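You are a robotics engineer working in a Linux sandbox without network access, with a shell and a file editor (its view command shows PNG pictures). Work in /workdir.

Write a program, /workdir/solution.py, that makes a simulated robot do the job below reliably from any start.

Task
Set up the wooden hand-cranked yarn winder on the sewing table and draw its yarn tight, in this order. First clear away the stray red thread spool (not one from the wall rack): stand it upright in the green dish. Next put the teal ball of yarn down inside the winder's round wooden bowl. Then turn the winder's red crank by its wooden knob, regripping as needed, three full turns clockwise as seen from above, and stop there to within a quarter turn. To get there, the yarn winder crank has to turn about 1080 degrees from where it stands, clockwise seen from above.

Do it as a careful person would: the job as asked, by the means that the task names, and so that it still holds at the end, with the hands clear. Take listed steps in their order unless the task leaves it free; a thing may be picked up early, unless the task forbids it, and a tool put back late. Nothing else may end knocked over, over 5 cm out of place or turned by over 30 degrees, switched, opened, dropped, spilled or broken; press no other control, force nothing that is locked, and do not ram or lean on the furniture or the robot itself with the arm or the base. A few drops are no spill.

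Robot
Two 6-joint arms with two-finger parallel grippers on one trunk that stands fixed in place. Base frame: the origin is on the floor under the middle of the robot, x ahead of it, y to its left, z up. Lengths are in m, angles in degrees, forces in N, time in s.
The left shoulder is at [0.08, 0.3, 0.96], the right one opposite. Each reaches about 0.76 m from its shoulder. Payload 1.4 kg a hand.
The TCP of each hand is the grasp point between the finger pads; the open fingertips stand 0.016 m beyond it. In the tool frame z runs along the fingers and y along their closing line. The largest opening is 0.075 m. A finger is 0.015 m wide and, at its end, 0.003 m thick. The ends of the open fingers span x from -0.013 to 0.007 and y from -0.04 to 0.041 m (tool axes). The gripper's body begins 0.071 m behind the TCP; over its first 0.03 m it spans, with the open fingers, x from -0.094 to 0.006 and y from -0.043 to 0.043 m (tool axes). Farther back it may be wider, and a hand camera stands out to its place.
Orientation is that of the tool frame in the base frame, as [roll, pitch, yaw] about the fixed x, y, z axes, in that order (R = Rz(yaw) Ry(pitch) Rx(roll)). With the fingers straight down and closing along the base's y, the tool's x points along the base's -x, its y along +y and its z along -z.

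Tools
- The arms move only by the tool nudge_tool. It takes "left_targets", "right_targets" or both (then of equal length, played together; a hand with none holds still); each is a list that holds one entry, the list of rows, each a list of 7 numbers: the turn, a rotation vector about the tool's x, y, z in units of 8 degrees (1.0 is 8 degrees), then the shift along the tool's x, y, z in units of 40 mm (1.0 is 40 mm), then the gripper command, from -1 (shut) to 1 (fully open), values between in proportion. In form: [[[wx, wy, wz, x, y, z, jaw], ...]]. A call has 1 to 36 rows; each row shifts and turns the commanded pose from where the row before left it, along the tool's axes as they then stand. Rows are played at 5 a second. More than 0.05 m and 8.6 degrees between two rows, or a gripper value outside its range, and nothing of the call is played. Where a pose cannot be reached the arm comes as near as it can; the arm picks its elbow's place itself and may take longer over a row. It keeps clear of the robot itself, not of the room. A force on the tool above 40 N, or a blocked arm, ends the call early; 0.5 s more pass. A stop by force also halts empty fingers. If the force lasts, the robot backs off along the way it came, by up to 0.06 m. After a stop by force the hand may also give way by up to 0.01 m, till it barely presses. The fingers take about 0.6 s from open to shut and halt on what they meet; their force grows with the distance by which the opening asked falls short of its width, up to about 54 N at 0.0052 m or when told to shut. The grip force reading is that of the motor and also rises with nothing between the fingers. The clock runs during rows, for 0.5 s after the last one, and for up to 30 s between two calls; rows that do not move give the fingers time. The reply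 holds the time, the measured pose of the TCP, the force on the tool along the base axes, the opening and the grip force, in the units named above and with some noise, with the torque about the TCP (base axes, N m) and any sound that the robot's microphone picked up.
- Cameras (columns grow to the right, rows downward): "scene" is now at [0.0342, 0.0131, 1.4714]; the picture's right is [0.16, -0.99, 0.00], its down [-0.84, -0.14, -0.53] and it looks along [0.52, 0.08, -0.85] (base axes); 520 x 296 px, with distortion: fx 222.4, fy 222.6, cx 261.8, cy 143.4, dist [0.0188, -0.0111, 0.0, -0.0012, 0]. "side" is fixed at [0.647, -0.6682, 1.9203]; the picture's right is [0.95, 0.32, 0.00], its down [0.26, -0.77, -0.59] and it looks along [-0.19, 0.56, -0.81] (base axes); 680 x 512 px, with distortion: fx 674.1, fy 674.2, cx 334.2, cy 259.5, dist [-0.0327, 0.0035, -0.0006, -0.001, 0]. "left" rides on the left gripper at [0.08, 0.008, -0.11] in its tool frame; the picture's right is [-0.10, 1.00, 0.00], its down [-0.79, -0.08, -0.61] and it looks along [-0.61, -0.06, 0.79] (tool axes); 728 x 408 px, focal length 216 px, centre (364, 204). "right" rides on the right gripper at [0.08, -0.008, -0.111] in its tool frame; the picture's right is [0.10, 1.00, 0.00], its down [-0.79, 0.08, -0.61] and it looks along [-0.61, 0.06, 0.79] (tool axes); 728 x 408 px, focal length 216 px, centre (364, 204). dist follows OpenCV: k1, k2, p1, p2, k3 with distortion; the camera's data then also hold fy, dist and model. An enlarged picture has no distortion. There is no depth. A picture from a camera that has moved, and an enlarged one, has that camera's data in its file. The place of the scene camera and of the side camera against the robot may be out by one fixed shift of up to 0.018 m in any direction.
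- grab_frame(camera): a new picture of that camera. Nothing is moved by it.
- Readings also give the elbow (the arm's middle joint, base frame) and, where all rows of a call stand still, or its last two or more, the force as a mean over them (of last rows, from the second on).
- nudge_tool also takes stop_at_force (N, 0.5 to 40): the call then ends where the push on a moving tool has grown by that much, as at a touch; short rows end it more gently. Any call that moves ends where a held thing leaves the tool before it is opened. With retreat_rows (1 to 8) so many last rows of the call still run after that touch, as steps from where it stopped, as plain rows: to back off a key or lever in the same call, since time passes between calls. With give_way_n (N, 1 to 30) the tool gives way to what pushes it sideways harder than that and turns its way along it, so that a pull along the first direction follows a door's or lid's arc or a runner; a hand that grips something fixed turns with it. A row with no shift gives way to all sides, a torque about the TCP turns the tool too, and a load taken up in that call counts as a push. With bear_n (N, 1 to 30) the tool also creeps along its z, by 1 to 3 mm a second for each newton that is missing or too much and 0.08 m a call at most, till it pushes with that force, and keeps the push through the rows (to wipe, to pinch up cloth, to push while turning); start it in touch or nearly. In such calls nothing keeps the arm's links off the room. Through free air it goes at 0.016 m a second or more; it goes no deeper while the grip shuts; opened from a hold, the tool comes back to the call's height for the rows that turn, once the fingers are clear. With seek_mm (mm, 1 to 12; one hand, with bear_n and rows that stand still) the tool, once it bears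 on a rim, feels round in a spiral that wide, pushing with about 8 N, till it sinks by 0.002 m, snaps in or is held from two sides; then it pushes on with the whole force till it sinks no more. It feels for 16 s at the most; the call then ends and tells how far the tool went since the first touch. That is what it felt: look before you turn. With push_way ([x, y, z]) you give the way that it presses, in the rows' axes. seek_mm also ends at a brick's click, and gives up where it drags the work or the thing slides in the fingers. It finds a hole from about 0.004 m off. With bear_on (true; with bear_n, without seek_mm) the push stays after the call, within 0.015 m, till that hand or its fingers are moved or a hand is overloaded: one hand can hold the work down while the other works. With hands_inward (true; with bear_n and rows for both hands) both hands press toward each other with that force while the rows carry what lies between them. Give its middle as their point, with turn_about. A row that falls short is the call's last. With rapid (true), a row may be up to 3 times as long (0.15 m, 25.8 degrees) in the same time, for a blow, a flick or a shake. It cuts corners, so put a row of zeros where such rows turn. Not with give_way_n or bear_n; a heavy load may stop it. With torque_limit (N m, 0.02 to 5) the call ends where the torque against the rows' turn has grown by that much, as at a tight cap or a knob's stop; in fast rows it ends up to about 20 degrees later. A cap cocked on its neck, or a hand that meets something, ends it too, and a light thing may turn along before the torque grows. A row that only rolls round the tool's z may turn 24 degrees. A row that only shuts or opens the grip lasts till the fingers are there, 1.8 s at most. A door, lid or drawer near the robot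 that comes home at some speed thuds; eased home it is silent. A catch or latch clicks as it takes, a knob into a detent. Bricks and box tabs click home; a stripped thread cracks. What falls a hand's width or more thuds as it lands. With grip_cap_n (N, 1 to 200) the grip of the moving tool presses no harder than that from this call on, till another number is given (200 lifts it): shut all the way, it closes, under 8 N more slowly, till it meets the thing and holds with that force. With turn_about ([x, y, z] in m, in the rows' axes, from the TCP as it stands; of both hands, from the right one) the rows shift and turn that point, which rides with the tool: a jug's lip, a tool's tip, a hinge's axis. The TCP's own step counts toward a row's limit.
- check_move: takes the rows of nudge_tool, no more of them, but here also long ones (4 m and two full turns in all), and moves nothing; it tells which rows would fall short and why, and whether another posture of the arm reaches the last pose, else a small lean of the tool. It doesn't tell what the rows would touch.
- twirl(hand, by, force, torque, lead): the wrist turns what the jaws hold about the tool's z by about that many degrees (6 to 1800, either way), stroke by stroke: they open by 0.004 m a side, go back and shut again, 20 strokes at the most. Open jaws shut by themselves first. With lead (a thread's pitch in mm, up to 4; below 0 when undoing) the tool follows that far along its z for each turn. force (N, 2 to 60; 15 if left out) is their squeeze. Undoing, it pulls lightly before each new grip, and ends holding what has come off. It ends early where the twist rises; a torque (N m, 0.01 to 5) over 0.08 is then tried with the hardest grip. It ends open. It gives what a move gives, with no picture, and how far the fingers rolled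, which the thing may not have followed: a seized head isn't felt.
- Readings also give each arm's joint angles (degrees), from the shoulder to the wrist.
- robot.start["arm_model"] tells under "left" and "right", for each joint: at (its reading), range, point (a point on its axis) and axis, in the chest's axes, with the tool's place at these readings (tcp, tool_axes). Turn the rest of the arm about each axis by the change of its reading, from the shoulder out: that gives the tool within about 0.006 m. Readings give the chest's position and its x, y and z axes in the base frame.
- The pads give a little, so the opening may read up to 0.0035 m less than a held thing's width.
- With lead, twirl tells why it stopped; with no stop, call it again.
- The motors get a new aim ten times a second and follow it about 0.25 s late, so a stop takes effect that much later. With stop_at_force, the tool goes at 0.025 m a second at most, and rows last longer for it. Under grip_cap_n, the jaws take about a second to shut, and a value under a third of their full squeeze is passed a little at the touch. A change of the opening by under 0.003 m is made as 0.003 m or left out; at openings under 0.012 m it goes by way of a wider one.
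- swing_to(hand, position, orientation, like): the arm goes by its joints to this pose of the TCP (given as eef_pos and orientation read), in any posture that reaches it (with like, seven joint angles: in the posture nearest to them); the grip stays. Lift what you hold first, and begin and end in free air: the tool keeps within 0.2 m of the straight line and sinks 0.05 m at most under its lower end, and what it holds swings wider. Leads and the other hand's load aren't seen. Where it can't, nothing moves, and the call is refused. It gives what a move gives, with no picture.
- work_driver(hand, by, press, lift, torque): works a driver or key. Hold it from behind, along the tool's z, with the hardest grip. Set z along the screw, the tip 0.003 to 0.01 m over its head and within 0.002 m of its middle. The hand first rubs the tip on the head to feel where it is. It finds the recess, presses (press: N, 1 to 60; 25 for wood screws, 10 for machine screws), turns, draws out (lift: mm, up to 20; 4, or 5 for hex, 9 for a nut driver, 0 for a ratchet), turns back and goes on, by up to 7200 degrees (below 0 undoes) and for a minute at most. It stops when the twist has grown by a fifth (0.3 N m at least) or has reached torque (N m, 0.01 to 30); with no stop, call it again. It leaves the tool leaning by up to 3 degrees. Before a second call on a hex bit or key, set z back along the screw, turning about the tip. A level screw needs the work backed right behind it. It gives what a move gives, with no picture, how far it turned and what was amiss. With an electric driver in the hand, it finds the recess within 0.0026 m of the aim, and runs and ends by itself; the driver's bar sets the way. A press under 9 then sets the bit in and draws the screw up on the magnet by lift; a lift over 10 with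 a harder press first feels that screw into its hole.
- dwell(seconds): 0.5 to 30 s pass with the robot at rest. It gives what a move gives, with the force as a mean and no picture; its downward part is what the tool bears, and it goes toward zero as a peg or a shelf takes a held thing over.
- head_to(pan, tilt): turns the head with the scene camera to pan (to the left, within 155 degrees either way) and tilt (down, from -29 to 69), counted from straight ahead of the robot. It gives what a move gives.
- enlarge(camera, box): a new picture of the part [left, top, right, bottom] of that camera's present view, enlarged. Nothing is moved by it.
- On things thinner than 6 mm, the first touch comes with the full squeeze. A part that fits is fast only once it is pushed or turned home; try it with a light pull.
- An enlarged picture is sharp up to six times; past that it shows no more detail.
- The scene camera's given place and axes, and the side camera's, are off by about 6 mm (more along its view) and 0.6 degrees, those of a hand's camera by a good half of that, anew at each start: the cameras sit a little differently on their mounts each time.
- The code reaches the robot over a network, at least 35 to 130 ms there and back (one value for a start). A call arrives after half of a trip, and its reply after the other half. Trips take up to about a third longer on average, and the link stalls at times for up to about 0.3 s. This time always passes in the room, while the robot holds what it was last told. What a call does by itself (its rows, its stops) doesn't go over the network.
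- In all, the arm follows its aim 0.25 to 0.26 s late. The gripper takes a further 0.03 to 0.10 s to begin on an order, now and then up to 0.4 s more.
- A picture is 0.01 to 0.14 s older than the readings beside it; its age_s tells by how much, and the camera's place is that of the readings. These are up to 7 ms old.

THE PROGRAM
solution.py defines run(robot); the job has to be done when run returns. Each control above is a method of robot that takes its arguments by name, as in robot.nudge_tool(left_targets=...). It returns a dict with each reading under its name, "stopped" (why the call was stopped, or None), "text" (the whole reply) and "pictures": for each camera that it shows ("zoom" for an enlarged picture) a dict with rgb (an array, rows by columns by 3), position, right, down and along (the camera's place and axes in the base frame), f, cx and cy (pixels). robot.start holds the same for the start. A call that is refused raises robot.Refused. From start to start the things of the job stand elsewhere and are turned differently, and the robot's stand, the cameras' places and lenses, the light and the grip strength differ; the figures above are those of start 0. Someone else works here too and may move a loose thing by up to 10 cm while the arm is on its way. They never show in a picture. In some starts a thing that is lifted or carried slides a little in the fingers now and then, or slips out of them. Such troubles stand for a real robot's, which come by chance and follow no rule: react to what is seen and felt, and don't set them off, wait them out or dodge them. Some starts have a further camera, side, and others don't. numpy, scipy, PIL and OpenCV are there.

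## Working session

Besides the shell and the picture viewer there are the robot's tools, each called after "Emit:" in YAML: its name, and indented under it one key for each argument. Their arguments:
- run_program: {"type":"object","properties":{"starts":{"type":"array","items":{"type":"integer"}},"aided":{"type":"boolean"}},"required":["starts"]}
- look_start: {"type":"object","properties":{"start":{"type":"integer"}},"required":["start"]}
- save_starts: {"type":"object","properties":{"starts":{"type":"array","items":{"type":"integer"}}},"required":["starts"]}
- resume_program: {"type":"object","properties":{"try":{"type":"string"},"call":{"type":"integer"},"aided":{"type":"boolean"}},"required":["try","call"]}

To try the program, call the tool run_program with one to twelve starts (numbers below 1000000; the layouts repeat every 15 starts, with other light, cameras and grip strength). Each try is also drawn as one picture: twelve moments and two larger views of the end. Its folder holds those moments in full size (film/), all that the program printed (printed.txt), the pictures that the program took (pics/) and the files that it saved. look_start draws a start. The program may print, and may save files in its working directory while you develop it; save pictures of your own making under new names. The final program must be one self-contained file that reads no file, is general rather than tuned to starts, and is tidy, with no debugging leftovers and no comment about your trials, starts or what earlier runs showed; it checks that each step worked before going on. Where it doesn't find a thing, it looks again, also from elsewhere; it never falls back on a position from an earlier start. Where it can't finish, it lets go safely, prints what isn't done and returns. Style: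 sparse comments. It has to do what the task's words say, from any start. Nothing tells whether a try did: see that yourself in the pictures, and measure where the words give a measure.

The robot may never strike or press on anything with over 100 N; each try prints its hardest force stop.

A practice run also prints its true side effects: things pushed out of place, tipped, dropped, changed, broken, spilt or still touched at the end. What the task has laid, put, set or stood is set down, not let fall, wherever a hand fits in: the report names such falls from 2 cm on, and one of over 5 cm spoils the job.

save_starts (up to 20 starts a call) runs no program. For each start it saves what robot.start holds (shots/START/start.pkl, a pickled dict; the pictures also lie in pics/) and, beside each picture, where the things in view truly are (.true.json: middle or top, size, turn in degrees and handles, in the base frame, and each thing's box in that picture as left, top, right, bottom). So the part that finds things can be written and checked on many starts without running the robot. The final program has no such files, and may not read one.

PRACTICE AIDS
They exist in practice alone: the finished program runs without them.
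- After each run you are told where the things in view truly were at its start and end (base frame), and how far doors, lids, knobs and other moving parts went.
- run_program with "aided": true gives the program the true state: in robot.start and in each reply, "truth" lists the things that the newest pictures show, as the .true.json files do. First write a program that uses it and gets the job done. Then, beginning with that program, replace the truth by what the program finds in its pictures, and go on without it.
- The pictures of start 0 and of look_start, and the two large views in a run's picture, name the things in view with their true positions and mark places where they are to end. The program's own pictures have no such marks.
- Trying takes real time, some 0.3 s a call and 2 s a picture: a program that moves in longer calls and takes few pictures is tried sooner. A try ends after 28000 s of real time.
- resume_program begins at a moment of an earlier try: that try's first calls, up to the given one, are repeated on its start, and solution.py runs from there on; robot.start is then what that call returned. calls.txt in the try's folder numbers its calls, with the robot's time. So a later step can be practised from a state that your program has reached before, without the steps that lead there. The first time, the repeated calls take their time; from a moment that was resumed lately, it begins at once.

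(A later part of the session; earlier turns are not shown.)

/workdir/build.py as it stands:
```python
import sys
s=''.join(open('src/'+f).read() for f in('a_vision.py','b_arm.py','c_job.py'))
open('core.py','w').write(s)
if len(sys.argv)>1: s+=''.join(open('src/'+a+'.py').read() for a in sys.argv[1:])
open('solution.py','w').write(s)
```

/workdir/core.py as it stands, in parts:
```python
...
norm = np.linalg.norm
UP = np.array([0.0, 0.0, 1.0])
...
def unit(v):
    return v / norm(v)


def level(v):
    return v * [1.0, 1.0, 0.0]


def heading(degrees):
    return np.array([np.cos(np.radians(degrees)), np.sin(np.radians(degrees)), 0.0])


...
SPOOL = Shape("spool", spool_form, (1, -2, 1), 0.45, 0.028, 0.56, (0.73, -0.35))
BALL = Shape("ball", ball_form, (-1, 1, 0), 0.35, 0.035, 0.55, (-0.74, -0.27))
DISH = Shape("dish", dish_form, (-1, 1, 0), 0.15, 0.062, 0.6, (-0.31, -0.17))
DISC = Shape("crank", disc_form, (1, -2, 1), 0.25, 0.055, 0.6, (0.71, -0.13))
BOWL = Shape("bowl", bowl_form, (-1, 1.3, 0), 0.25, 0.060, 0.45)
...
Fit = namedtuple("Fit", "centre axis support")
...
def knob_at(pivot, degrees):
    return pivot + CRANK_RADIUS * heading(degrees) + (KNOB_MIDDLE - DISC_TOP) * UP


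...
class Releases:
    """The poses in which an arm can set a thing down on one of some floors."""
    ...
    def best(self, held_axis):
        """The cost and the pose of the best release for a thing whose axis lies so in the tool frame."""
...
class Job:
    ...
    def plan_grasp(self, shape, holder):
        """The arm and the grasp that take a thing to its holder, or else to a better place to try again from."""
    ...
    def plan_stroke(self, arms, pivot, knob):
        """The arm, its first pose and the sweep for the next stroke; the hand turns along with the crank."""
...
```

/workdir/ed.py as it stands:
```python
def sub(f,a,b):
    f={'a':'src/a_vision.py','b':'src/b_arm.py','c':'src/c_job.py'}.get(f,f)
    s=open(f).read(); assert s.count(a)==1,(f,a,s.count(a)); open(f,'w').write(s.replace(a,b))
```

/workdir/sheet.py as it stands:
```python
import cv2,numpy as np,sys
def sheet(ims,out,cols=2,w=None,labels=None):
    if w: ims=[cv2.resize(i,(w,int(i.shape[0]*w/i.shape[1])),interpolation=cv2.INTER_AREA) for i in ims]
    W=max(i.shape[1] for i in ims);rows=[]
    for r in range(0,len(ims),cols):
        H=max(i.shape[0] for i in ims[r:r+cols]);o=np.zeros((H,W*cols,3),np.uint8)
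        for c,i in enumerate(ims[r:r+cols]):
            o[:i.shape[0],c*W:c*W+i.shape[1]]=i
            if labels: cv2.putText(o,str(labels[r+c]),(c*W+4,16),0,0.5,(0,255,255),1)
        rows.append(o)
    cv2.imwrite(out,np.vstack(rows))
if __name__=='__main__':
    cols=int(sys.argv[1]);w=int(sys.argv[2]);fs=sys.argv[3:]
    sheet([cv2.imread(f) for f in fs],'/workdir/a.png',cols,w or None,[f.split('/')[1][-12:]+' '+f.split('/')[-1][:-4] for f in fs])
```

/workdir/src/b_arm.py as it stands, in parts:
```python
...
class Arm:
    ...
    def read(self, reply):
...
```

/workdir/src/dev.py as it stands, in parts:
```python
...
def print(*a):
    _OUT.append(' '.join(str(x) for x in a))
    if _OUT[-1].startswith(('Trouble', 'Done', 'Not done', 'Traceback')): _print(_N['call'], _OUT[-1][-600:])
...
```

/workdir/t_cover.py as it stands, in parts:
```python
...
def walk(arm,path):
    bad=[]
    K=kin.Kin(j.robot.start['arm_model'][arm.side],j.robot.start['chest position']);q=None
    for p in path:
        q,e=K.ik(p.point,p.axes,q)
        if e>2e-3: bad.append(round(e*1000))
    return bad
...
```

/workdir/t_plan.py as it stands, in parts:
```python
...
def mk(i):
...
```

Emit:
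run_program:
  starts: [1,2,12]
  aided: true

```text
start 1: the program ran to its end; ended at 95 s after 84 calls; force stops 0; side effects: none; picture: runs/016_start1/film.png
truly, at the start (base frame, m): thread spool middle [0.63, -0.01, 0.839], turned 90.0 degrees; button dish middle [0.446, 0.231, 0.795], turned -81.0 degrees; leftover yarn middle [0.365, -0.073, 0.809], turned 18.0 degrees; yarn bowl top [0.63, 0.105, 0.798], turned -90.0 degrees; yarn winder crank middle [0.625, -0.105, 0.82], turned to 90.0 degrees (shut 0.0, open 360.0); label maker print key middle [0.558, 0.316, 0.822], slid to -0.0 (shut 0.0, open 0.002); label maker word key middle [0.558, 0.35, 0.822], slid to -0.0 (shut 0.0, open 0.002); label maker power key middle [0.558, 0.384, 0.822], slid to -0.0 (shut 0.0, open 0.002); label maker middle [0.61, 0.35, 0.8], turned -90.0 degrees; tape cover middle [0.653, 0.35, 0.822], turned to -0.0 degrees (shut 0.0, open 100.0); winder spindle middle [0.612, 0.525, 0.823], turned to 0.0 degrees (shut 0.0, open 360.0); bobbin winder start key middle [0.575, 0.584, 0.822], slid to -0.0 (shut 0.0, open 0.002); bobbin winder middle [0.6, 0.57, 0.806], turned -90.0 degrees; notions drawer middle [0.442, 0.03, 0.633], slid to 0.0 (shut 0.0, open 0.368); yarn winder platter middle [0.63, -0.015, 0.813], turned to 270.0 degrees (shut 0.0, open 360.0); thread spool middle [0.737, 0.492, 0.803], turned -64.0 degrees
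truly, at the end (base frame, m): thread spool middle [0.452, 0.229, 0.807], turned 95.0 degrees; button dish middle [0.446, 0.231, 0.795], turned -81.0 degrees; leftover yarn middle [0.37, -0.077, 0.809], turned 18.0 degrees; yarn bowl top [0.63, 0.105, 0.798], turned -90.0 degrees; yarn winder crank middle [0.625, -0.105, 0.82], turned to 90.1 degrees (shut 0.0, open 360.0); label maker power key middle [0.558, 0.384, 0.822], slid to -0.0 (shut 0.0, open 0.002); label maker word key middle [0.558, 0.35, 0.822], slid to -0.0 (shut 0.0, open 0.002); bobbin winder start key middle [0.575, 0.584, 0.822], slid to -0.0 (shut 0.0, open 0.002); label maker print key middle [0.558, 0.316, 0.822], slid to -0.0 (shut 0.0, open 0.002); winder spindle middle [0.612, 0.525, 0.823], turned to 0.0 degrees (shut 0.0, open 360.0); bobbin winder middle [0.6, 0.57, 0.806], turned -90.0 degrees; empty bobbin middle [0.54, 0.68, 0.786], turned 90.0 degrees; label maker middle [0.61, 0.35, 0.8], turned -90.0 degrees; empty bobbin middle [0.546, 0.715, 0.786], turned 90.0 degrees; tape cover middle [0.653, 0.35, 0.822], turned to -0.0 degrees (shut 0.0, open 100.0); empty bobbin middle [0.552, 0.75, 0.786], turned 90.0 degrees
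truly, parts that move: yarn winder crank turns from 0 (shut) to 360 (open) degrees: 90 at the start, 90 to 90.1 on the way, 90.1 at the end; label maker print key slides from 0 (shut) to 2 (open) mm: -0 at the start, -0 to -0 on the way, -0 at the end; label maker word key slides from 0 (shut) to 2 (open) mm: -0 at the start, -0 to -0 on the way, -0 at the end; label maker power key slides from 0 (shut) to 2 (open) mm: -0 at the start, -0 to -0 on the way, -0 at the end; tape cover turns from 0 (shut) to 100 (open) degrees: -0 at the start, -0 to -0 on the way, -0 at the end; winder spindle turns from 0 (shut) to 360 (open) degrees: 0 at the start, 0 to 0 on the way, 0 at the end; bobbin winder start key slides from 0 (shut) to 2 (open) mm: -0 at the start, -0 to -0 on the way, -0 at the end; notions drawer slides from 0 (shut) to 368 (open) mm: 0 at the start, 0 to 0 on the way, 0 at the end
28 Trouble: FAKED dish shift [ 0.027  -0.0668  0.    ]
30 Trouble: the dish is not where it was
76 Trouble: FAKED
77 Trouble: FAKED
78 Trouble: FAKED
79 Trouble: FAKED
84 Not done: put the ball in the bowl

start 2: the program ran to its end; ended at 93 s after 83 calls; force stops 0; side effects: none; picture: runs/016_start2/film.png
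truly, at the start (base frame, m): thread spool middle [0.63, 0.04, 0.839], turned 90.0 degrees; button dish middle [0.452, 0.233, 0.795], turned -163.0 degrees; leftover yarn middle [0.464, 0.018, 0.809], turned 128.0 degrees; yarn bowl top [0.63, 0.155, 0.798], turned -90.0 degrees; yarn winder crank middle [0.625, -0.055, 0.82], turned to 90.0 degrees (shut 0.0, open 360.0); label maker print key middle [0.558, 0.366, 0.822], slid to -0.0 (shut 0.0, open 0.002); label maker word key middle [0.558, 0.4, 0.822], slid to -0.0 (shut 0.0, open 0.002); label maker power key middle [0.558, 0.434, 0.822], slid to -0.0 (shut 0.0, open 0.002); label maker middle [0.61, 0.4, 0.8], turned -90.0 degrees; tape cover middle [0.653, 0.4, 0.822], turned to -0.0 degrees (shut 0.0, open 100.0); notions drawer middle [0.442, 0.08, 0.633], slid to 0.0 (shut 0.0, open 0.368); winder spindle middle [0.612, 0.575, 0.823], turned to 0.0 degrees (shut 0.0, open 360.0); yarn winder platter middle [0.63, 0.035, 0.813], turned to 270.0 degrees (shut 0.0, open 360.0); bobbin winder start key middle [0.575, 0.634, 0.822], slid to -0.0 (shut 0.0, open 0.002); bobbin winder middle [0.6, 0.62, 0.806], turned -90.0 degrees; thread spool middle [0.737, 0.542, 0.803], turned -64.0 degrees
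truly, at the end (base frame, m): thread spool middle [0.455, 0.232, 0.807], turned 92.0 degrees; button dish middle [0.452, 0.233, 0.795], turned -163.0 degrees; leftover yarn middle [0.462, 0.018, 0.809], turned 125.0 degrees; yarn bowl top [0.63, 0.155, 0.798], turned -90.0 degrees; yarn winder crank middle [0.625, -0.055, 0.82], turned to 90.0 degrees (shut 0.0, open 360.0); label maker power key middle [0.558, 0.434, 0.822], slid to -0.0 (shut 0.0, open 0.002); label maker word key middle [0.558, 0.4, 0.822], slid to -0.0 (shut 0.0, open 0.002); label maker print key middle [0.558, 0.366, 0.822], slid to -0.0 (shut 0.0, open 0.002); bobbin winder start key middle [0.575, 0.634, 0.822], slid to -0.0 (shut 0.0, open 0.002); winder spindle middle [0.612, 0.575, 0.823], turned to 0.0 degrees (shut 0.0, open 360.0); label maker middle [0.61, 0.4, 0.8], turned -90.0 degrees; bobbin winder middle [0.6, 0.62, 0.806], turned -90.0 degrees; empty bobbin middle [0.54, 0.73, 0.786], turned 90.0 degrees; tape cover middle [0.653, 0.4, 0.822], turned to -0.0 degrees (shut 0.0, open 100.0)
truly, parts that move: yarn winder crank turns from 0 (shut) to 360 (open) degrees: 90 at the start, 90 to 90 on the way, 90 at the end; label maker print key slides from 0 (shut) to 2 (open) mm: -0 at the start, -0 to -0 on the way, -0 at the end; label maker word key slides from 0 (shut) to 2 (open) mm: -0 at the start, -0 to -0 on the way, -0 at the end; label maker power key slides from 0 (shut) to 2 (open) mm: -0 at the start, -0 to -0 on the way, -0 at the end; tape cover turns from 0 (shut) to 100 (open) degrees: -0 at the start, -0 to -0 on the way, -0 at the end; notions drawer slides from 0 (shut) to 368 (open) mm: 0 at the start, 0 to 0 on the way, 0 at the end; winder spindle turns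 from 0 (shut) to 360 (open) degrees: 0 at the start, 0 to 0 on the way, 0 at the end; yarn winder platter turns from 0 (shut) to 360 (open) degrees: 270 at the start, 270 to 270 on the way, 270 at the end
28 Trouble: FAKED dish shift [-0.0842 -0.0464  0.    ]
75 Trouble: FAKED
76 Trouble: FAKED
77 Trouble: FAKED
78 Trouble: FAKED
83 Not done: put the ball in the bowl

start 12: the program ran to its end; ended at 93 s after 88 calls; force stops 0; side effects: none; picture: runs/016_start12/film.png
truly, at the start (base frame, m): thread spool middle [0.68, 0.04, 0.839], turned 90.0 degrees; button dish middle [0.388, 0.137, 0.795], turned -95.0 degrees; leftover yarn middle [0.433, 0.016, 0.809], turned 173.0 degrees; yarn bowl top [0.68, 0.155, 0.798], turned -90.0 degrees; yarn winder crank middle [0.675, -0.055, 0.82], turned to 90.0 degrees (shut 0.0, open 360.0); label maker print key middle [0.608, 0.366, 0.822], slid to -0.0 (shut 0.0, open 0.002); label maker word key middle [0.608, 0.4, 0.822], slid to -0.0 (shut 0.0, open 0.002); label maker power key middle [0.608, 0.434, 0.822], slid to -0.0 (shut 0.0, open 0.002); label maker middle [0.66, 0.4, 0.8], turned -90.0 degrees; tape cover middle [0.703, 0.4, 0.822], turned to -0.0 degrees (shut 0.0, open 100.0); notions drawer middle [0.492, 0.08, 0.633], slid to 0.0 (shut 0.0, open 0.368); winder spindle middle [0.662, 0.575, 0.823], turned to 0.0 degrees (shut 0.0, open 360.0); yarn winder platter middle [0.68, 0.035, 0.813], turned to 270.0 degrees (shut 0.0, open 360.0); bobbin winder start key middle [0.625, 0.634, 0.822], slid to -0.0 (shut 0.0, open 0.002); bobbin winder middle [0.65, 0.62, 0.806], turned -90.0 degrees
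truly, at the end (base frame, m): thread spool middle [0.389, 0.137, 0.807], turned 77.0 degrees; button dish middle [0.388, 0.137, 0.795], turned -95.0 degrees; leftover yarn middle [0.686, 0.155, 0.827], turned -179.0 degrees; yarn bowl top [0.68, 0.155, 0.798], turned -90.0 degrees; yarn winder crank middle [0.675, -0.055, 0.82], turned to 90.0 degrees (shut 0.0, open 360.0); label maker power key middle [0.608, 0.434, 0.822], slid to -0.0 (shut 0.0, open 0.002); label maker word key middle [0.608, 0.4, 0.822], slid to -0.0 (shut 0.0, open 0.002); label maker print key middle [0.608, 0.366, 0.822], slid to -0.0 (shut 0.0, open 0.002); bobbin winder start key middle [0.625, 0.634, 0.822], slid to -0.0 (shut 0.0, open 0.002); winder spindle middle [0.662, 0.575, 0.823], turned to 0.0 degrees (shut 0.0, open 360.0); label maker middle [0.66, 0.4, 0.8], turned -90.0 degrees; bobbin winder middle [0.65, 0.62, 0.806], turned -90.0 degrees; empty bobbin middle [0.59, 0.73, 0.786], turned 90.0 degrees; tape cover middle [0.703, 0.4, 0.822], turned to -0.0 degrees (shut 0.0, open 100.0); empty bobbin middle [0.596, 0.765, 0.786], turned 90.0 degrees
truly, parts that move: yarn winder crank turns from 0 (shut) to 360 (open) degrees: 90 at the start, 90 to 90 on the way, 90 at the end; label maker print key slides from 0 (shut) to 2 (open) mm: -0 at the start, -0 to -0 on the way, -0 at the end; label maker word key slides from 0 (shut) to 2 (open) mm: -0 at the start, -0 to -0 on the way, -0 at the end; label maker power key slides from 0 (shut) to 2 (open) mm: -0 at the start, -0 to -0 on the way, -0 at the end; tape cover turns from 0 (shut) to 100 (open) degrees: -0 at the start, -0 to -0 on the way, -0 at the end; notions drawer slides from 0 (shut) to 368 (open) mm: 0 at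 the start, 0 to 0 on the way, 0 at the end; winder spindle turns from 0 (shut) to 360 (open) degrees: 0 at the start, 0 to 0 on the way, 0 at the end; yarn winder platter turns from 0 (shut) to 360 (open) degrees: 270 at the start, 270 to 270 on the way, 270 at the end
27 Trouble: FAKED dish shift [-0.0756 -0.051   0.    ]
29 Trouble: the dish is not where it was
88 Done.
```

```bash
cd /workdir && sed -n '/FAKED dish/,+16p' runs/016_start2/out.txt | cut -c1-180; sed -n '/FAKED dish/,+22p' runs/016_start1/out.txt | cut -c1-180; tail -9 runs/016_start1/out.txt | cut -c1-250; python3 show.py 4 400 016_start2 15 17 016_start1 15 17
```

```text
Trouble: FAKED dish shift [-0.0842 -0.0464  0.    ]
29 t=32.1 r n=17 at=[0.3504 0.1732 0.8812] off=[-0.3  0.7  4.2] az=58 ti=45 rot=0.4 gap=0.0298 F=[2.1, 2.8, 1.5] 
  fit#15 dish s=0.97 c=[0.4507 0.2358 0.7786] d=[89.5 46.2 -5.4] ax=[ 0.04 -0.03  1.  ] [([0.452, 0.233, 0.795], 0)]
  fit#16 spool s=0.97 c=[0.3501 0.1726 0.876 ] d=[ 0.6  1.4 -1.3] ax=[0.06 0.08 1.  ] [([0.353, 0.176, 0.873], 10)]
32 t=35.2 r n=11 at=[0.4536 0.2346 0.8464] off=[-1.9  1.9  4.7] az=58 ti=46 rot=0.4 gap=0.0298 F=[-6.1, -6.7, 0.0] 
  fit#17 dish s=0.88 c=[0.4502 0.2319 0.7855] d=[-0.5 -3.9  6.9] ax=[ 0.05 -0.03  1.  ] [([0.452, 0.233, 0.795], 0)]
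  fit#18 spool s=0.96 c=[0.453  0.2335 0.8413] d=[-0.3 -0.6  0.1] ax=[0.06 0.06 1.  ] [([0.454, 0.239, 0.837], 9)]
35 t=36.4 r n=2 at=[0.4539 0.2309 0.819 ] off=[-1.6  1.6  0.8] az=58 ti=46 rot=0.2 gap=0.0301 F=[8.8, 11.7, 0.9] 
36 t=37.2 r n=1 at=[0.4531 0.2302 0.8185] off=[-2.1  0.7 -3.6] az=58 ti=46 rot=0.2 gap=0.0298 F=[-4.0, -4.2, -0.3] 
37 t=38.1 r n=1 at=[0.4536 0.2304 0.8235] off=[-2.1 -0.1 -3. ] az=58 ti=46 rot=0.2 gap=0.0298 F=[-0.3, 0.0, -0.8] 
  fit#19 dish s=0.80 c=[0.4515 0.2318 0.7864] d=[ 1.3 -0.1  0.9] ax=[ 0.05 -0.04  1.  ] [([0.452, 0.233, 0.795], 0)]
39 t=39.0 r n=1 at=[0.4534 0.2306 0.8231] off=[-2.3  0.1  0.6] az=58 ti=46 rot=0.2 gap=0.0298 F=[0.1, -0.3, 0.5] 
40 t=39.9 r n=1 at=[0.4543 0.2318 0.8237] off=[-1.4  1.3  5.2] az=58 ti=46 rot=0.4 gap=0.0298 F=[3.7, 3.7, 0.8] 
41 t=40.8 r n=1 at=[0.4542 0.232  0.8216] off=[-1.5  1.5  7.1] az=58 ti=46 rot=0.4 gap=0.0298 F=[0.5, 1.9, 0.9] 
42 t=41.5 r n=1 at=[0.4538 0.2312 0.8178] off=[-1.9  0.7  7.3] az=58 ti=46 rot=0.3 gap=0.0298 F=[-4.2, -4.8, 2.1] 
43 t=42.3 r n=1 at=[0.4548 0.2325 0.8177] off=[-0.9  2.  11.2] az=58 ti=46 rot=0.8 gap=0.0298 F=[-1.0, 0.5, 1.0] 
44 t=44.3 r n=4 at=[0.4549 0.2328 0.8175] off=[-0.8  2.3 11. ] az=58 ti=46 rot=0.8 gap=0.0598 F=[0.5, -0.2, 0.8] 
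Trouble: FAKED dish shift [ 0.027  -0.0668  0.    ]
29 t=32.1 l n=20 at=[0.4634 0.1806 0.8787] off=[ 1.2 -0.9  1.7] az=-16 ti=45 rot=0.6 gap=0.031 F=[0.1, 0.0, 2.9] 
  fit#15 dish s=0.22 c=[0.4817 0.2184 0.7808] d=[ 0.3 42.6 -3.2] ax=[0. 0. 1.] [([0.446, 0.231, 0.795], 0)]
Trouble: the dish is not where it was
31 t=35.5 l n=14 at=[0.4557 0.4345 0.8829] off=[-1.8  0.9 -7.1] az=19 ti=45 rot=0.9 gap=0.0307 F=[-1.7, -0.8, -1.4] 
  fit#17 crank s=1.00 c=[ 0.6387 -0.0883  0.82  ] d=[ 0.2 -0.3 -0. ] ax=[ 0. -0.  1.] [([0.625, -0.105, 0.82], 90.1)]
  crank 180
  fit#18 dish s=0.20 c=[0.5045 0.1901 0.784 ] d=[23.  14.3 -0. ] ax=[ 0. -0.  1.] [([0.446, 0.231, 0.795], 0)]
  fit#19 dish s=1.00 c=[0.4542 0.2427 0.784 ] d=[-1.8 -3.4 -0. ] ax=[0. 0. 1.] [([0.446, 0.231, 0.795], 0)]
36 t=39.0 l n=11 at=[0.4334 0.2434 0.8738] off=[-1.1 -2.2 -3.2] az=-8 ti=45 rot=0.7 gap=0.0307 F=[5.5, -0.8, -1.1] 
  fit#20 dish s=0.95 c=[0.4511 0.234  0.788 ] d=[-3.2 -8.7  4. ] ax=[-0.04 -0.05  1.  ] [([0.446, 0.231, 0.795], 0)]
  fit#21 spool s=1.00 c=[0.4322 0.2442 0.8707] d=[-0.4  0.4 -0.5] ax=[ 0.15 -0.06  0.99] [([0.434, 0.244, 0.864], 6)]
39 t=40.3 l n=3 at=[0.4453 0.2327 0.8525] off=[-5.   1.7 -2.3] az=-8 ti=45 rot=0.7 gap=0.0307 F=[-3.2, 1.1, 0.4] 
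40 t=41.1 l n=1 at=[0.4501 0.2278 0.8529] off=[-4.1  0.7 -1. ] az=-8 ti=45 rot=0.5 gap=0.0307 F=[-2.5, 1.9, 0.0] 
  fit#22 dish s=0.83 c=[0.4505 0.2325 0.7882] d=[-0.6 -1.5  0.2] ax=[-0.04 -0.05  1.  ] [([0.446, 0.231, 0.795], 0)]
  fit#23 spool s=1.00 c=[0.4493 0.2284 0.8499] d=[ 0.4 -0.3  0.1] ax=[ 0.14 -0.06  0.99] [([0.452, 0.229, 0.843], 6)]
43 t=42.5 l n=3 at=[0.453  0.2283 0.8284] off=[-0.1  0.4  2.9] az=-8 ti=45 rot=0.3 gap=0.0307 F=[-0.8, -0.1, 2.7] 
44 t=43.2 l n=1 at=[0.4492 0.2293 0.8241] off=[0.  1.  2.5] az=-8 ti=45 rot=0.3 gap=0.0307 F=[-0.5, 0.4, 1.8] 
  fit#24 dish s=0.80 c=[0.449  0.2322 0.7888] d=[-1.5 -0.3  0.6] ax=[-0.04 -0.05  1.  ] [([0.446, 0.231, 0.795], 0)]
46 t=44.1 l n=1 at=[0.4487 0.2291 0.8208] off=[-0.5  0.8  3.2] az=-8 ti=45 rot=0.2 gap=0.0307 F=[0.5, -0.5, 1.6] 
47 t=44.8 l n=1 at=[0.4497 0.2285 0.8177] off=[0.5 0.2 4.1] az=-8 ti=45 rot=0.3 gap=0.0307 F=[1.4, -0.5, 1.8] 
48 t=45.6 l n=1 at=[0.4523 0.2281 0.8169] off=[ 3.1 -0.2  7.3] az=-8 ti=45 rot=1.1 gap=0.0307 F=[-1.0, 0.3, 3.8] 
49 t=47.1 l n=4 at=[0.4523 0.2283 0.8169] off=[3.1 0.  7.3] az=-8 ti=45 rot=1.1 gap=0.0607 F=[-1.5, -0.4, 4.0] 
Trouble: FAKED
79 t=80.4 l n=4 at=[ 0.3655 -0.0769  0.8563] off=[-3.7  4.6 -9.3] az=-49 ti=40 rot=1.4 gap=0.0482 F=[0.9, -0.5, -2.7] 
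Trouble: FAKED
80 t=84.1 l n=13 at=[ 0.371  -0.0838  0.8162] off=[ 1.8 -2.3 11.9] az=-49 ti=40 rot=1.0 gap=0.0475 F=[-1.2, 0.6, 2.9] 
81 t=85.7 l n=4 at=[ 0.371  -0.0838  0.8162] off=[ 1.8 -2.3 11.9] az=-49 ti=40 rot=1.0 gap=0.0749 F=[-1.3, 1.6, 3.1] 
82 t=87.8 l n=8 at=[ 0.3363 -0.0427  0.8695] off=[ 3.3 -2.1  0.1] az=-49 ti=40 rot=0.3 gap=0.0749 F=[2.9, -3.3, -0.9] 
83 t=93.4 l n=25 at=[0.31   0.4782 0.9558] off=[-0.1 -2.  -3.9] az=0 ti=10 rot=1.0 gap=0.0749 F=[0.2, 0.3, -2.1] 
84 t=94.7 r n=4 at=[ 0.3127 -0.4788  0.9561] off=[ 2.6  1.  -3.6] az=0 ti=10 rot=0.6 gap=0.0749 F=[2.1, -0.6, -1.0] 
Not done: put the ball in the bowl
```

View /workdir/a.png

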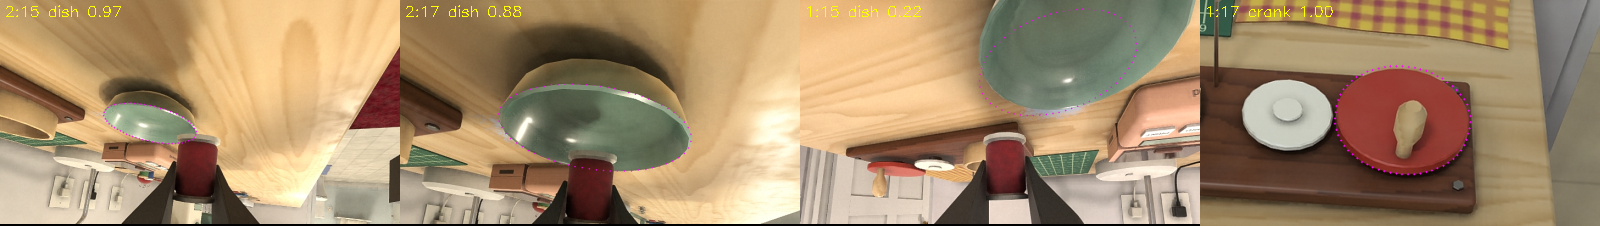

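```bash
cd /workdir && python3 - <<'E'
from ed import sub
sub('b','''        if abs(seen.centre[2] - expected.centre[2]) > 0.04:
''','''        off = seen.centre - expected.centre
        if norm(off) > search + 0.03 or abs(off[2]) > 0.04:
''')
sub('a','''    return Fit(centre, axis, np.mean(near & (fall > 0.5 * shape.contrast)))
''','''    return Fit(centre, axis, np.sum(near & (fall > 0.5 * shape.contrast)) / max(len(near), 1))
''')
E
python3 build.py; sed -n 1,30p t_plan.py; cat > t_reach.py <<'E'
from t_plan import *
for i in range(15):
    j=mk(i);S=j.scene;p0=S[DISC].centre
    if p0[0]<0.66: continue
    S.things[SPOOL]=Fit(S[DISH].centre+0.023*UP,UP,1);S.things[BALL]=Fit(S[BOWL].centre+0.0285*UP,UP,1)
    S.crank_angle=180;j.crank_goal=-2000
    arm=j.plan_stroke(j.arms,p0,knob_at(p0,180))[0]
    o=f"{i} {p0} {arm.side}"
    for e in(0.01,0.02,0.025,0.03,0.04):
        p=p0+e*unit(level(p0-arm.base));bad=0;sw=[]
        for a in range(0,360,20):
            S.crank_angle=a
            try: sw.append(j.plan_stroke([arm],p,knob_at(p,a))[2])
            except Trouble: bad+=1
        o+=f" | +{e*1000:.0f}: bad {bad} min {min(sw)}"
    print(o,flush=True)
E
python3 t_reach.py
```

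```text
import pickle,json,glob,time
from core import *
import kin
np.set_printoptions(precision=3,suppress=True,linewidth=200)
class R: pass
def mk(i):
    r=R();r.start=pickle.load(open(f'shots/{i}/start.pkl','rb'));j=Job(r)
    th={}
    for f in sorted(glob.glob(f'shots/{i}/pics/*.true.json')):
        for t in json.load(open(f))['things']:
            if t['name']=='thread spool' and t['centre'][1]>.35: continue
            th.setdefault(t['name'],t)
    F=lambda c,z=None:Fit(np.array([c[0],c[1],z or c[2]]),UP,1)
    j.scene.things={DISC:F(th['yarn winder crank']['pivot'],.82),BOWL:F(th['yarn bowl']['top']),DISH:F(th['button dish']['centre'],.784),BALL:F(th['leftover yarn']['centre']),SPOOL:F(th['thread spool']['centre'])}
    j.scene.crank_angle=180.;j.crank_goal=-900.
    return j
if __name__=='__main__':
  for i in range(15):
    j=mk(i);T=dict(j.scene.things);o=[]
    v=View(j.robot.start['pictures']['scene'])
    for sh in(DISC,DISH,BALL,SPOOL):
        ps=[v.at_height(p,T[sh].centre[2]) for p in patches(v,sh)];ps=[p for p in ps if within_work(p)]
        o.append([k for k,p in enumerate(ps) if np.linalg.norm(p-T[sh].centre)<.04])
    print(i,end=' ')
    for sh,ho in((SPOOL,DISH),(BALL,BOWL)):
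        t=time.time();arm,g=j.plan_grasp(sh,ho);c,r=j.choose_release(j.plan_release(arm,sh,T[ho].centre),sh,g.tilt)
        K=kin.Kin(j.robot.start['arm_model'][arm.side],j.robot.start['chest position'])
        ok=all(K.ik(p.point,p.axes)[1]<1e-3 for p in(g,r,g.back(.11)))
        print('|',arm.side,'az %.0f tilt %d e%.2f r%.3f -> az %.0f tilt %d e%.2f r%.3f'%(g.azimuth-arm.facing(g.point),g.tilt,arm.ease(g),gaps(g,j.scene.obstacles(g.point)).min(),r.azimuth-arm.facing(r.point),r.tilt,arm.ease(r),gaps(r,j.scene.obstacles(r.point)).min()),ok,'%.1fs'%(time.time()-t),end='')
        j.scene.things[sh]=Fit(T[ho].centre+.025*UP,UP,1)
12 [ 0.68  -0.055  0.82 ] right | +10: bad 0 min 40 | +20: bad 0 min 30 | +25: bad 0 min 30 | +30: bad 2 min 20 | +40: bad 6 min 20
14 [ 0.68  -0.155  0.82 ] right | +10: bad 0 min 60 | +20: bad 0 min 50 | +25: bad 0 min 50 | +30: bad 0 min 40 | +40: bad 0 min 30
```

```bash
cd /workdir && cat > t_reach2.py <<'E'
from t_plan import *
import sys
for i in map(int,sys.argv[1:]):
    o=f"{i}"
    for e in(0.025,0.04):
      o+=f" | {e}:"
      for a in range(0,360,60):
        j=mk(i);S=j.scene
        for k in S.things: S.things[k]=S[k]._replace(centre=S[k].centre+e*heading(a))
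        for sh,ho in((SPOOL,DISH),(BALL,BOWL)):
            try:
                arm,g=j.plan_grasp(sh,ho);th=S.things.pop(sh)
                c,r=Releases(S,arm,sh,[S[ho].centre]).best(th.axis@g.axes)
                o+=f" {arm.side[0]}{g.tilt}>{r.tilt if c<np.inf else 'RELAY'}"
            except Trouble: o+=' NONE'
            S.things[sh]=Fit(S[ho].centre+.025*UP,UP,1)
        o+=','
    print(o,flush=True)
E
(python3 t_reach2.py 0 1 2 3 4 5 6 7 > c1.txt & python3 t_reach2.py 8 9 10 11 12 13 14 > c2.txt; wait); cat c1.txt c2.txt
```

```text
0 | 0.025: r50>45 l45>50, r50>45 l40>45, r40>40 l40>40, r40>40 l40>40, r40>40 l40>45, r45>45 l45>50, | 0.04: r50>45 l45>50, r50>45 l40>45, r40>40 l40>40, r35>35 l35>35, r35>35 l40>45, r45>45 l45>50,
1 | 0.025: l55>45 l40>45, l50>45 l40>40, l50>45 l35>35, r45>45 l35>35, r45>45 l40>40, r50>45 l40>45, | 0.04: l60>50 l45>50, l50>45 l40>40, l45>45 l35>35, r45>45 l35>35, r40>40 l40>40, r50>45 l45>50,
2 | 0.025: l55>45 l40>40, l45>45 l40>40, l40>40 l35>35, r50>45 l35>35, r50>45 l35>35, r55>50 l40>40, | 0.04: l55>45 l40>45, l50>45 l40>40, l40>40 l35>35, r45>45 l35>35, r45>45 l35>35, r55>50 l45>50,
3 | 0.025: r50>45 l40>45, r50>45 l35>40, r45>45 l35>35, r45>45 l30>35, r45>45 l40>40, r50>45 l40>45, | 0.04: r55>45 l45>50, r55>45 l35>40, r45>45 l35>35, r40>40 l30>30, r40>40 l35>40, r50>45 l40>45,
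4 | 0.025: r50>45 l40>45, r50>45 l40>40, r45>45 l30>35, r45>45 l30>35, r45>45 l35>40, r50>45 l40>45, | 0.04: r55>45 l45>50, r55>45 l40>40, r45>45 l30>35, r40>40 l30>30, r40>40 l35>40, r50>45 l40>45,
5 | 0.025: r50>45 l45>50, r45>45 l40>45, r45>45 l40>40, r40>40 l40>40, r40>40 l40>45, r45>45 l45>50, | 0.04: r50>45 l45>50, r50>45 l40>45, r40>40 l40>40, r35>35 l35>35, r35>35 l40>45, r45>45 l45>50,
6 | 0.025: l50>45 l40>40, l50>45 l40>40, l45>45 l35>35, l40>40 l35>35, r50>45 l35>35, r55>50 l40>40, | 0.04: l50>45 l40>45, l50>45 l40>40, l40>40 l35>35, l40>40 l35>35, r45>45 l35>35, r55>50 l40>50,
7 | 0.025: l55>45 l45>50, l50>45 l40>40, r50>45 l35>35, r45>45 l35>35, r45>45 l40>40, r45>45 l45>50, | 0.04: l60>50 l45>50, l50>45 l40>40, r50>45 l35>35, r40>40 l35>35, r40>40 l40>40, r45>45 l45>50,
8 | 0.025: r50>45 l40>45, r50>45 l40>40, r45>45 l35>35, r40>40 l35>35, r45>45 l40>40, r50>45 l40>45, | 0.04: r55>45 l45>50, l50>45 l40>40, r45>45 l35>35, r40>35 l30>30, r40>40 l40>40, r50>45 l40>45,
9 | 0.025: r55>45 l40>45, r55>45 l40>40, r50>45 l35>35, r50>45 l35>35, r50>45 l35>35, r55>45 l40>40, | 0.04: r60>50 l40>45, r60>50 l40>40, r50>45 l35>35, r45>45 l35>35, r45>45 l35>35, r55>45 l40>45,
10 | 0.025: r50>45 l40>45, r50>45 l40>40, r45>45 l35>35, r45>45 l35>35, r45>45 l40>40, r50>45 l40>45, | 0.04: r55>45 l45>50, l50>45 l40>40, r45>45 l35>35, r40>40 l35>35, r40>40 l40>40, r50>45 l40>45,
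11 | 0.025: l50>45 l40>45, l45>40 l40>40, l45>45 l35>35, r50>45 l35>35, r50>45 l35>35, r50>45 l40>40, | 0.04: l55>45 l40>45, l45>45 l40>40, l40>40 l35>35, r45>45 l30>30, r45>45 l35>35, r50>45 l40>45,
12 | 0.025: l60>50 l45>50, l55>45 l45>50, l50>45 l40>45, l50>45 l40>45, l55>45 l40>45, l60>50 l45>50, | 0.04: l65>50 l45>55, l55>45 l45>50, l50>45 l40>40, l50>45 l40>40, r55>45 l40>45, l60>50 l45>55,
13 | 0.025: r50>45 l40>45, r50>50 l40>40, r45>45 l35>35, r45>45 l35>35, r45>45 l40>40, r50>45 l40>45, | 0.04: r55>50 l45>50, l50>45 l40>40, r45>45 l35>35, r40>40 l35>35, r40>40 l40>40, r50>45 l40>45,
14 | 0.025: r55>45 l45>60, r55>45 l45>55, r50>45 l45>50, r50>45 l40>50, r50>45 l40>55, r55>45 l45>55, | 0.04: r60>50 l45>60, r60>50 l45>55, r50>45 l45>50, r45>45 l35>45, r45>45 l45>50, r55>45 l45>60,
```

```bash
cd /workdir && python3 build.py && (python3 -m pyflakes solution.py 2>&1 | head -5); awk 'length>120{print FILENAME": "FNR": "length}' src/a_vision.py src/b_arm.py src/c_job.py; python3 - <<'E'
import ast,re
s=open('solution.py').read();t=ast.parse(s)
names=set()
for n in ast.walk(t):
    if isinstance(n,(ast.FunctionDef,ast.ClassDef)): names.add(n.name)
    if isinstance(n,ast.Name) and isinstance(n.ctx,ast.Store): names.add(n.id)
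    if isinstance(n,ast.Attribute) and isinstance(n.ctx,ast.Store): names.add(n.attr)
    if isinstance(n,ast.arg): names.add(n.arg)
print([n for n in names if len(re.findall(r'\b'+n+r'\b',s))<2])
print(len(s.splitlines()))
E
sed -n '/^# -* the job/,$p' solution.py
```

```text
python3.13: No module named pyflakes
src/a_vision.py: 217: 121
src/a_vision.py: 232: 124
src/b_arm.py: 203: 126
src/c_job.py: 56: 125
src/c_job.py: 64: 122
src/c_job.py: 126: 122
src/c_job.py: 180: 121
src/c_job.py: 185: 123
src/c_job.py: 197: 122
src/c_job.py: 275: 121
src/c_job.py: 288: 129
src/c_job.py: 402: 123
['__getitem__', 'run']
985
# ---------------------------------------------------------------- the job

GRIP_FORCE = {SPOOL: 25, BALL: 15, KNOB: 35}
STANDOFF, HOVER, ABOVE_CENTRE, ROUND_KNOB = 0.11, 0.065, 0.005, 0.052
DETOUR = 4.0  # the cost of setting a thing down on the way
ATTEMPTS = 15


def grasp_point(shape, thing, hand_axes):
    """A lying spool is taken toward the end that will be up."""
    if shape is SPOOL and lying(thing):
        return thing.centre + 0.008 * UP - 0.01 * level(hand_axes[:, 2])
    return thing.centre + ABOVE_CENTRE * UP


def opening_for(shape, axis, hand_axes):
    return min(2 * extent(shape, axis, hand_axes[:, 1]) + 0.028, OPEN)


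def all_round(arm, point):
    return [Pose(point, arm.facing(point) + askew, tilt) for askew in range(-105, 106, 15) for tilt in range(-35, 66, 5)]


def costs(arm, poses, obstacles, opening, lift):
    """The cost of each pose together with the ways in and out."""
    return np.array([arm.cost([p, p.back(0.04), p.back(STANDOFF), p.moved(lift * UP)], obstacles, opening) for p in poses])


class Releases:
    """The poses in which an arm can set a thing down on one of some floors."""

    def __init__(self, scene, arm, shape, floors, may_lie=False):
        self.shape, self.may_lie, self.poses, self.costs = shape, may_lie, [], []
        for floor in floors:
            poses = all_round(arm, floor + (extent(shape, UP) + ABOVE_CENTRE) * UP)
            self.poses += poses
            obstacles = scene.obstacles(apart_from=floor) + scene.dish_rim()
            self.costs = np.append(self.costs, costs(arm, poses, obstacles, opening_for(shape, UP, poses[0].axes), HOVER))
        self.axes = np.array([p.axes for p in self.poses])
        self.toward_arms = np.array([[unit(level(a.base - p.point)) for a in scene.arms] for p in self.poses])

    def best(self, held_axis):
        """The cost and the pose of the best release for a thing whose axis lies so in the tool frame."""
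        if not self.poses:
            return np.inf, None
        axes = self.axes @ held_axis
        lean = np.degrees(np.arccos(abs(axes[:, 2]).clip(0, 1)))
        if self.shape is BALL:
            extra = (np.minimum(lean, 90 - lean) / 40) ** 2
        else:
            # A spool that stays lying is easiest to stand up later if it points at one of the arms.
            pointing = abs((self.toward_arms * axes[:, None]).sum(2)).max(1)
            as_it_lies = np.where(self.may_lie & (lean > 80), DETOUR + 10 * (1 - pointing), np.inf)
            extra = np.where(lean < 18, (lean / 15) ** 2, as_it_lies)
        best = np.argmin(self.costs + extra)
        return self.costs[best] + extra[best], self.poses[best]


class Job:
    def __init__(self, robot):
        self.robot = robot
        self.arms = [Arm(robot, side) for side in ("left", "right")]
        self.scene = Scene(robot, self.arms)
        self.crank_goal, self.delivered, self.failed_grasps = None, set(), []
        self.steps = [("stand the spool in the dish", lambda: self.transfer(SPOOL, DISH)),
                      ("put the ball in the bowl", lambda: self.transfer(BALL, BOWL)),
                      ("turn the crank three turns", self.wind)]
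        self.left_to_do = self.steps

    def check(self):
        """Look at the table with the hands clear and note which steps are still to do."""
        self.clear_hands()
        self.scene.survey(DISC, DISH, BALL, SPOOL)
        if self.crank_goal is None:
            self.crank_goal = self.scene.crank_angle - CRANK_TURN
        done = (SPOOL in self.delivered and self.scene.holds(DISH, SPOOL),
                BALL in self.delivered and self.scene.holds(BOWL, BALL),
                self.scene.crank_angle - self.crank_goal < 30)
        self.left_to_do = [step for step, ok in zip(self.steps, done) if not ok]

    def clear_hands(self):
        for arm in self.arms:
            if arm.load:
                arm.set_jaws(0.0)
                if arm.holding():
                    self.put_aside(arm)
            arm.load = None
            if arm.opening == 0:
                arm.set_jaws(OPEN)
            arm.park(self.scene.obstacles())

    def let_go(self):
        """As a last resort, lower what is held until it touches, open the hands and take them away."""
        for arm in self.arms:
            if arm.load and arm.holding():
                with suppress(Trouble, self.robot.Refused):
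                    down = arm.aim.moved((TABLE + 0.015 - arm.at[2]) * UP)
                    arm.play(between(arm.aim, down, 0.005), stop_at_force=8)
            with suppress(Trouble, self.robot.Refused):
                arm.release(OPEN)
                arm.park(self.scene.obstacles())

    # ---- spool and ball

    def grasps(self, arm, shape):
        thing = self.scene[shape]
        point = thing.centre
        poses = all_round(arm, point)
        if shape is SPOOL and lying(thing):
            askew = [wrap(bearing(thing.axis) + turn - arm.facing(point)) for turn in range(0, 360, 90)]
            poses = [Pose(point, arm.facing(point) + a, tilt) for a in askew for tilt in range(-35, 66, 5)]
        obstacles = self.scene.obstacles(apart_from=point)
        for pose in poses:
            pose = pose._replace(point=grasp_point(shape, thing, pose.axes))
            cost, = costs(arm, [pose], obstacles, opening_for(shape, thing.axis, pose.axes), 0.05)
            failures = sum(other is arm and norm(failed.point - point) < 0.02 and abs(failed.azimuth - pose.azimuth) < 20
                           for other, failed in self.failed_grasps)
            if cost < np.inf:
                yield cost + failures + ((pose.tilt - 35) / 100) ** 2, pose

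    def plan_grasp(self, shape, holder):
        """The arm and the grasp that take a thing to its holder, or else to a better place to try again from."""
        thing, best = self.scene[shape], (np.inf, None, None)
        grasps = {arm: list(self.grasps(arm, shape)) for arm in self.arms}
        for detour, floors in ((0.0, [self.scene[holder].centre]), (DETOUR, self.scene.free_spots(thing.centre))):
            for arm in self.arms:
                if grasps[arm] and detour < best[0]:
                    releases = Releases(self.scene, arm, shape, floors, may_lie=detour > 0)
                    plans = [(detour + cost + releases.best(thing.axis @ pose.axes)[0], arm, pose) for cost, pose in grasps[arm]]
                    best = min(best, *plans, key=lambda plan: plan[0])
        if best[0] == np.inf:
            raise Trouble(f"no hand can take the {shape.name}")
        return best[1:]

    def transfer(self, shape, holder):
        arm, grasp = self.plan_grasp(shape, holder)
        self.failed_grasps.append((arm, grasp))
        self.pick(arm, grasp, shape)
        self.failed_grasps.clear()
        for _ in range(3):
            try:
                return self.deliver(arm, holder)
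            except NotSeen as trouble:
                print(f"Trouble: {trouble}")
                aside = arm.aim.raised_to(TABLE + 0.11).turned(arm.base, 35 * np.sign(arm.base[1]))
                arm.travel(aside, self.scene.obstacles())
                self.scene.survey(DISC, DISH)

    def pick(self, arm, grasp, shape):
        thing = self.scene[shape]
        arm.travel(grasp.back(STANDOFF), self.scene.obstacles())
        arm.calibrate()
        arm.opening = opening_for(shape, thing.axis, grasp.axes)
        axis, stages = thing.axis, [(0.035, 0.055), (0.012, 0.03), (0.01, 0.0)]
        upright = angle(axis, UP) < 2
        for search, back in stages + stages[-1:] * int(upright):
            thing = arm.see(shape, thing._replace(axis=axis), search, lean=1.5 if upright else 15.0)
            arm.reach(grasp_point(shape, thing, arm.axes) - back * arm.axes[:, 2])
        arm.take(shape, thing)
        self.delivered.discard(shape)
        arm.set_jaws(0.0, grip_cap_n=GRIP_FORCE[shape])
        arm.play([arm.aim] * 4)
        arm.confirm_hold()
        del self.scene.things[shape]
        arm.slide(arm.aim.moved(0.045 * UP))
        self.look_at_load(arm)

    def look_at_load(self, arm):
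        """See where the held thing sits; it may have slid in the fingers."""
        arm.confirm_hold()
        load = arm.carried()
        if arm.load is SPOOL:
            seen = arm.see(SPOOL, load, 0.025, least=0.0)
        else:
            squeeze = (arm.gap + 0.001) / (2 * extent(BALL, load.axis, arm.axes[:, 1]))
            seen = arm.see(squeezed_ball(arm.axes[:, 1], squeeze), load, 0.025, lean=0.0, least=0.0)
        if seen.support > 0.5:
            arm.take(arm.load, seen)

    def carry(self, arm, releases):
        """Carry the load to just above the best of the releases, and return that release."""
        cost, release = releases.best(arm.held.axis)
        if cost == np.inf:
            raise Trouble(f"the {arm.side} hand cannot set the {arm.load.name} down there as it holds it")
        hover = release.moved(HOVER * UP - 0.02 * heading(arm.facing(release.point)))
        arm.travel(hover, self.scene.obstacles())
        arm.reach(hover.point, tolerance=0.008, tries=1)
        return release

    def deliver(self, arm, holder):
        shape, target = arm.load, self.scene[holder]
        self.carry(arm, Releases(self.scene, arm, shape, [target.centre]))
        for search, height in ((0.035, 0.035), (0.012, 0.008)):
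            target = arm.see(holder, target._replace(axis=UP), search)
            self.look_at_load(arm)
            point = self.resting_point(arm, target)
            if holder is BOWL:  # the fingers have less room in the bowl than the ball has
                off_middle = level(point - arm.levelled(target))
                point = point - off_middle * min(1.0, 0.007 / norm(off_middle))
            arm.reach(point + height * UP)
        arm.see(holder, target._replace(axis=UP), 0.012, least=0.3)
        self.set_down(arm, point, self.scene[holder].centre)
        self.delivered.add(shape)

    def put_aside(self, arm):
        release = self.carry(arm, Releases(self.scene, arm, arm.load, self.scene.free_spots(), may_lie=True))
        spot = level(release.point) + TABLE * UP
        self.look_at_load(arm)
        point = self.resting_point(arm, Fit(spot, UP, 0.0))
        for height in (0.03, 0.008):
            arm.reach(point + height * UP)
        self.set_down(arm, point, spot)

    def resting_point(self, arm, floor):
        """Where the TCP will be when its load stands on a floor."""
        load, righted = arm.carried(), swing(floor.axis, UP)
        return arm.levelled(floor) + extent(arm.load, righted @ load.axis) * UP - righted @ (load.centre - arm.at)

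    def set_down(self, arm, point, floor):
        """Lower the load until the hand stops following, and let go."""
        for _ in range(8):
            before = arm.at[2]
            arm.slide(arm.aim.moved(-0.004 * UP))
            if before - arm.at[2] < 0.0015 and (arm.at[2] < point[2] + 0.006 or arm.bearing_down()):
                break
        arm.confirm_hold()
        shape, axis = arm.load, arm.carried().axis
        self.scene.things[shape] = Fit(floor + extent(shape, axis) * UP, axis, 0.0)
        arm.release(opening_for(shape, axis, arm.axes))

    # ---- crank

    def plan_stroke(self, arms, pivot, knob):
        """The arm, its first pose and the sweep for the next stroke; the hand turns along with the crank."""
        error = pivot - self.scene[DISC].centre
        obstacles = self.scene.obstacles(apart_from=knob_at(pivot - error, self.scene.crank_angle))
        plans = []
        for arm, tilt, most in product(arms, range(40, 69, 4), range(20, 81, 10)):
            sweep = min(most, self.scene.crank_angle - self.crank_goal)
            middle = Pose(knob + ABOVE_CENTRE * UP, 0.0, tilt).turned(pivot, -sweep / 2)
            middle = middle._replace(azimuth=arm.facing(middle.point))
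            poses = [middle.turned(pivot, sweep * t) for t in (0, 0.25, -0.25, -0.5, 0.5)]
            plans.append((arm.cost(poses, obstacles, OPEN, error) + 25 / sweep + (tilt / 120) ** 2, arm, poses[-1], sweep))
        cost, *plan = min(plans, key=lambda plan: plan[0])
        if cost == np.inf:
            raise Trouble("the knob is out of reach")
        return plan

    def see_knob(self, arm, knob):
        seen = arm.see(KNOB, Fit(knob, UP, 0.0), 0.01, lean=5.0, least=0.0)
        return seen.centre if seen.support > KNOB.sure else knob

    def wind(self):
        scene = self.scene
        pivot = scene[DISC].centre
        arm, start, _ = self.plan_stroke(self.arms, pivot, knob_at(pivot, scene.crank_angle))
        arm.travel(start.back(STANDOFF).moved(0.03 * UP), scene.obstacles())
        arm.calibrate()
        pivot = arm.levelled(arm.see(DISC, scene[DISC], 0.035))
        knob = knob_at(pivot, scene.crank_angle)
        arm.opening = ROUND_KNOB
        arm.slide(self.plan_stroke([arm], pivot, knob)[1].back(0.045))
        knob = self.see_knob(arm, knob)
        while scene.crank_angle - self.crank_goal > 8:
            _, start, sweep = self.plan_stroke([arm], pivot, knob)
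            arm.slide(start)
            knob = self.see_knob(arm, knob)
            arm.reach(knob + ABOVE_CENTRE * UP, tolerance=0.004, tries=2)
            scene.note_crank(bearing(knob - pivot))
            knob = self.stroke(arm, pivot, knob, sweep)

    def stroke(self, arm, pivot, knob, sweep):
        """Grip the knob, carry it clockwise by sweep and let go; returns where it has got to."""
        arm.set_jaws(0.0, grip_cap_n=GRIP_FORCE[KNOB])
        if not 0.016 < arm.gap < 0.03:
            raise Trouble("the knob is not in the hand")
        held = (knob - arm.at) @ arm.axes
        try:
            arm.play(between(arm.aim, arm.aim._replace(point=arm.at).turned(pivot, -sweep), 0.005, pivot))
        finally:
            knob = level(arm.at + arm.axes @ held) + knob[2] * UP
            self.scene.note_crank(bearing(knob - pivot))
        arm.opening = ROUND_KNOB
        arm.slide(arm.aim.back(0.004), stride=0.001)
        return knob


def run(robot):
    job = Job(robot)
    for attempts_left in range(ATTEMPTS, -1, -1):
        try:
            job.check()
            if not job.left_to_do or not attempts_left:
                break
            job.left_to_do[0][1]()
        except (Trouble, robot.Refused) as trouble:
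            print(f"Trouble: {trouble}")
    else:
        job.let_go()
    print("Not done: " + ", ".join(name for name, _ in job.left_to_do) if job.left_to_do else "Done.")
```

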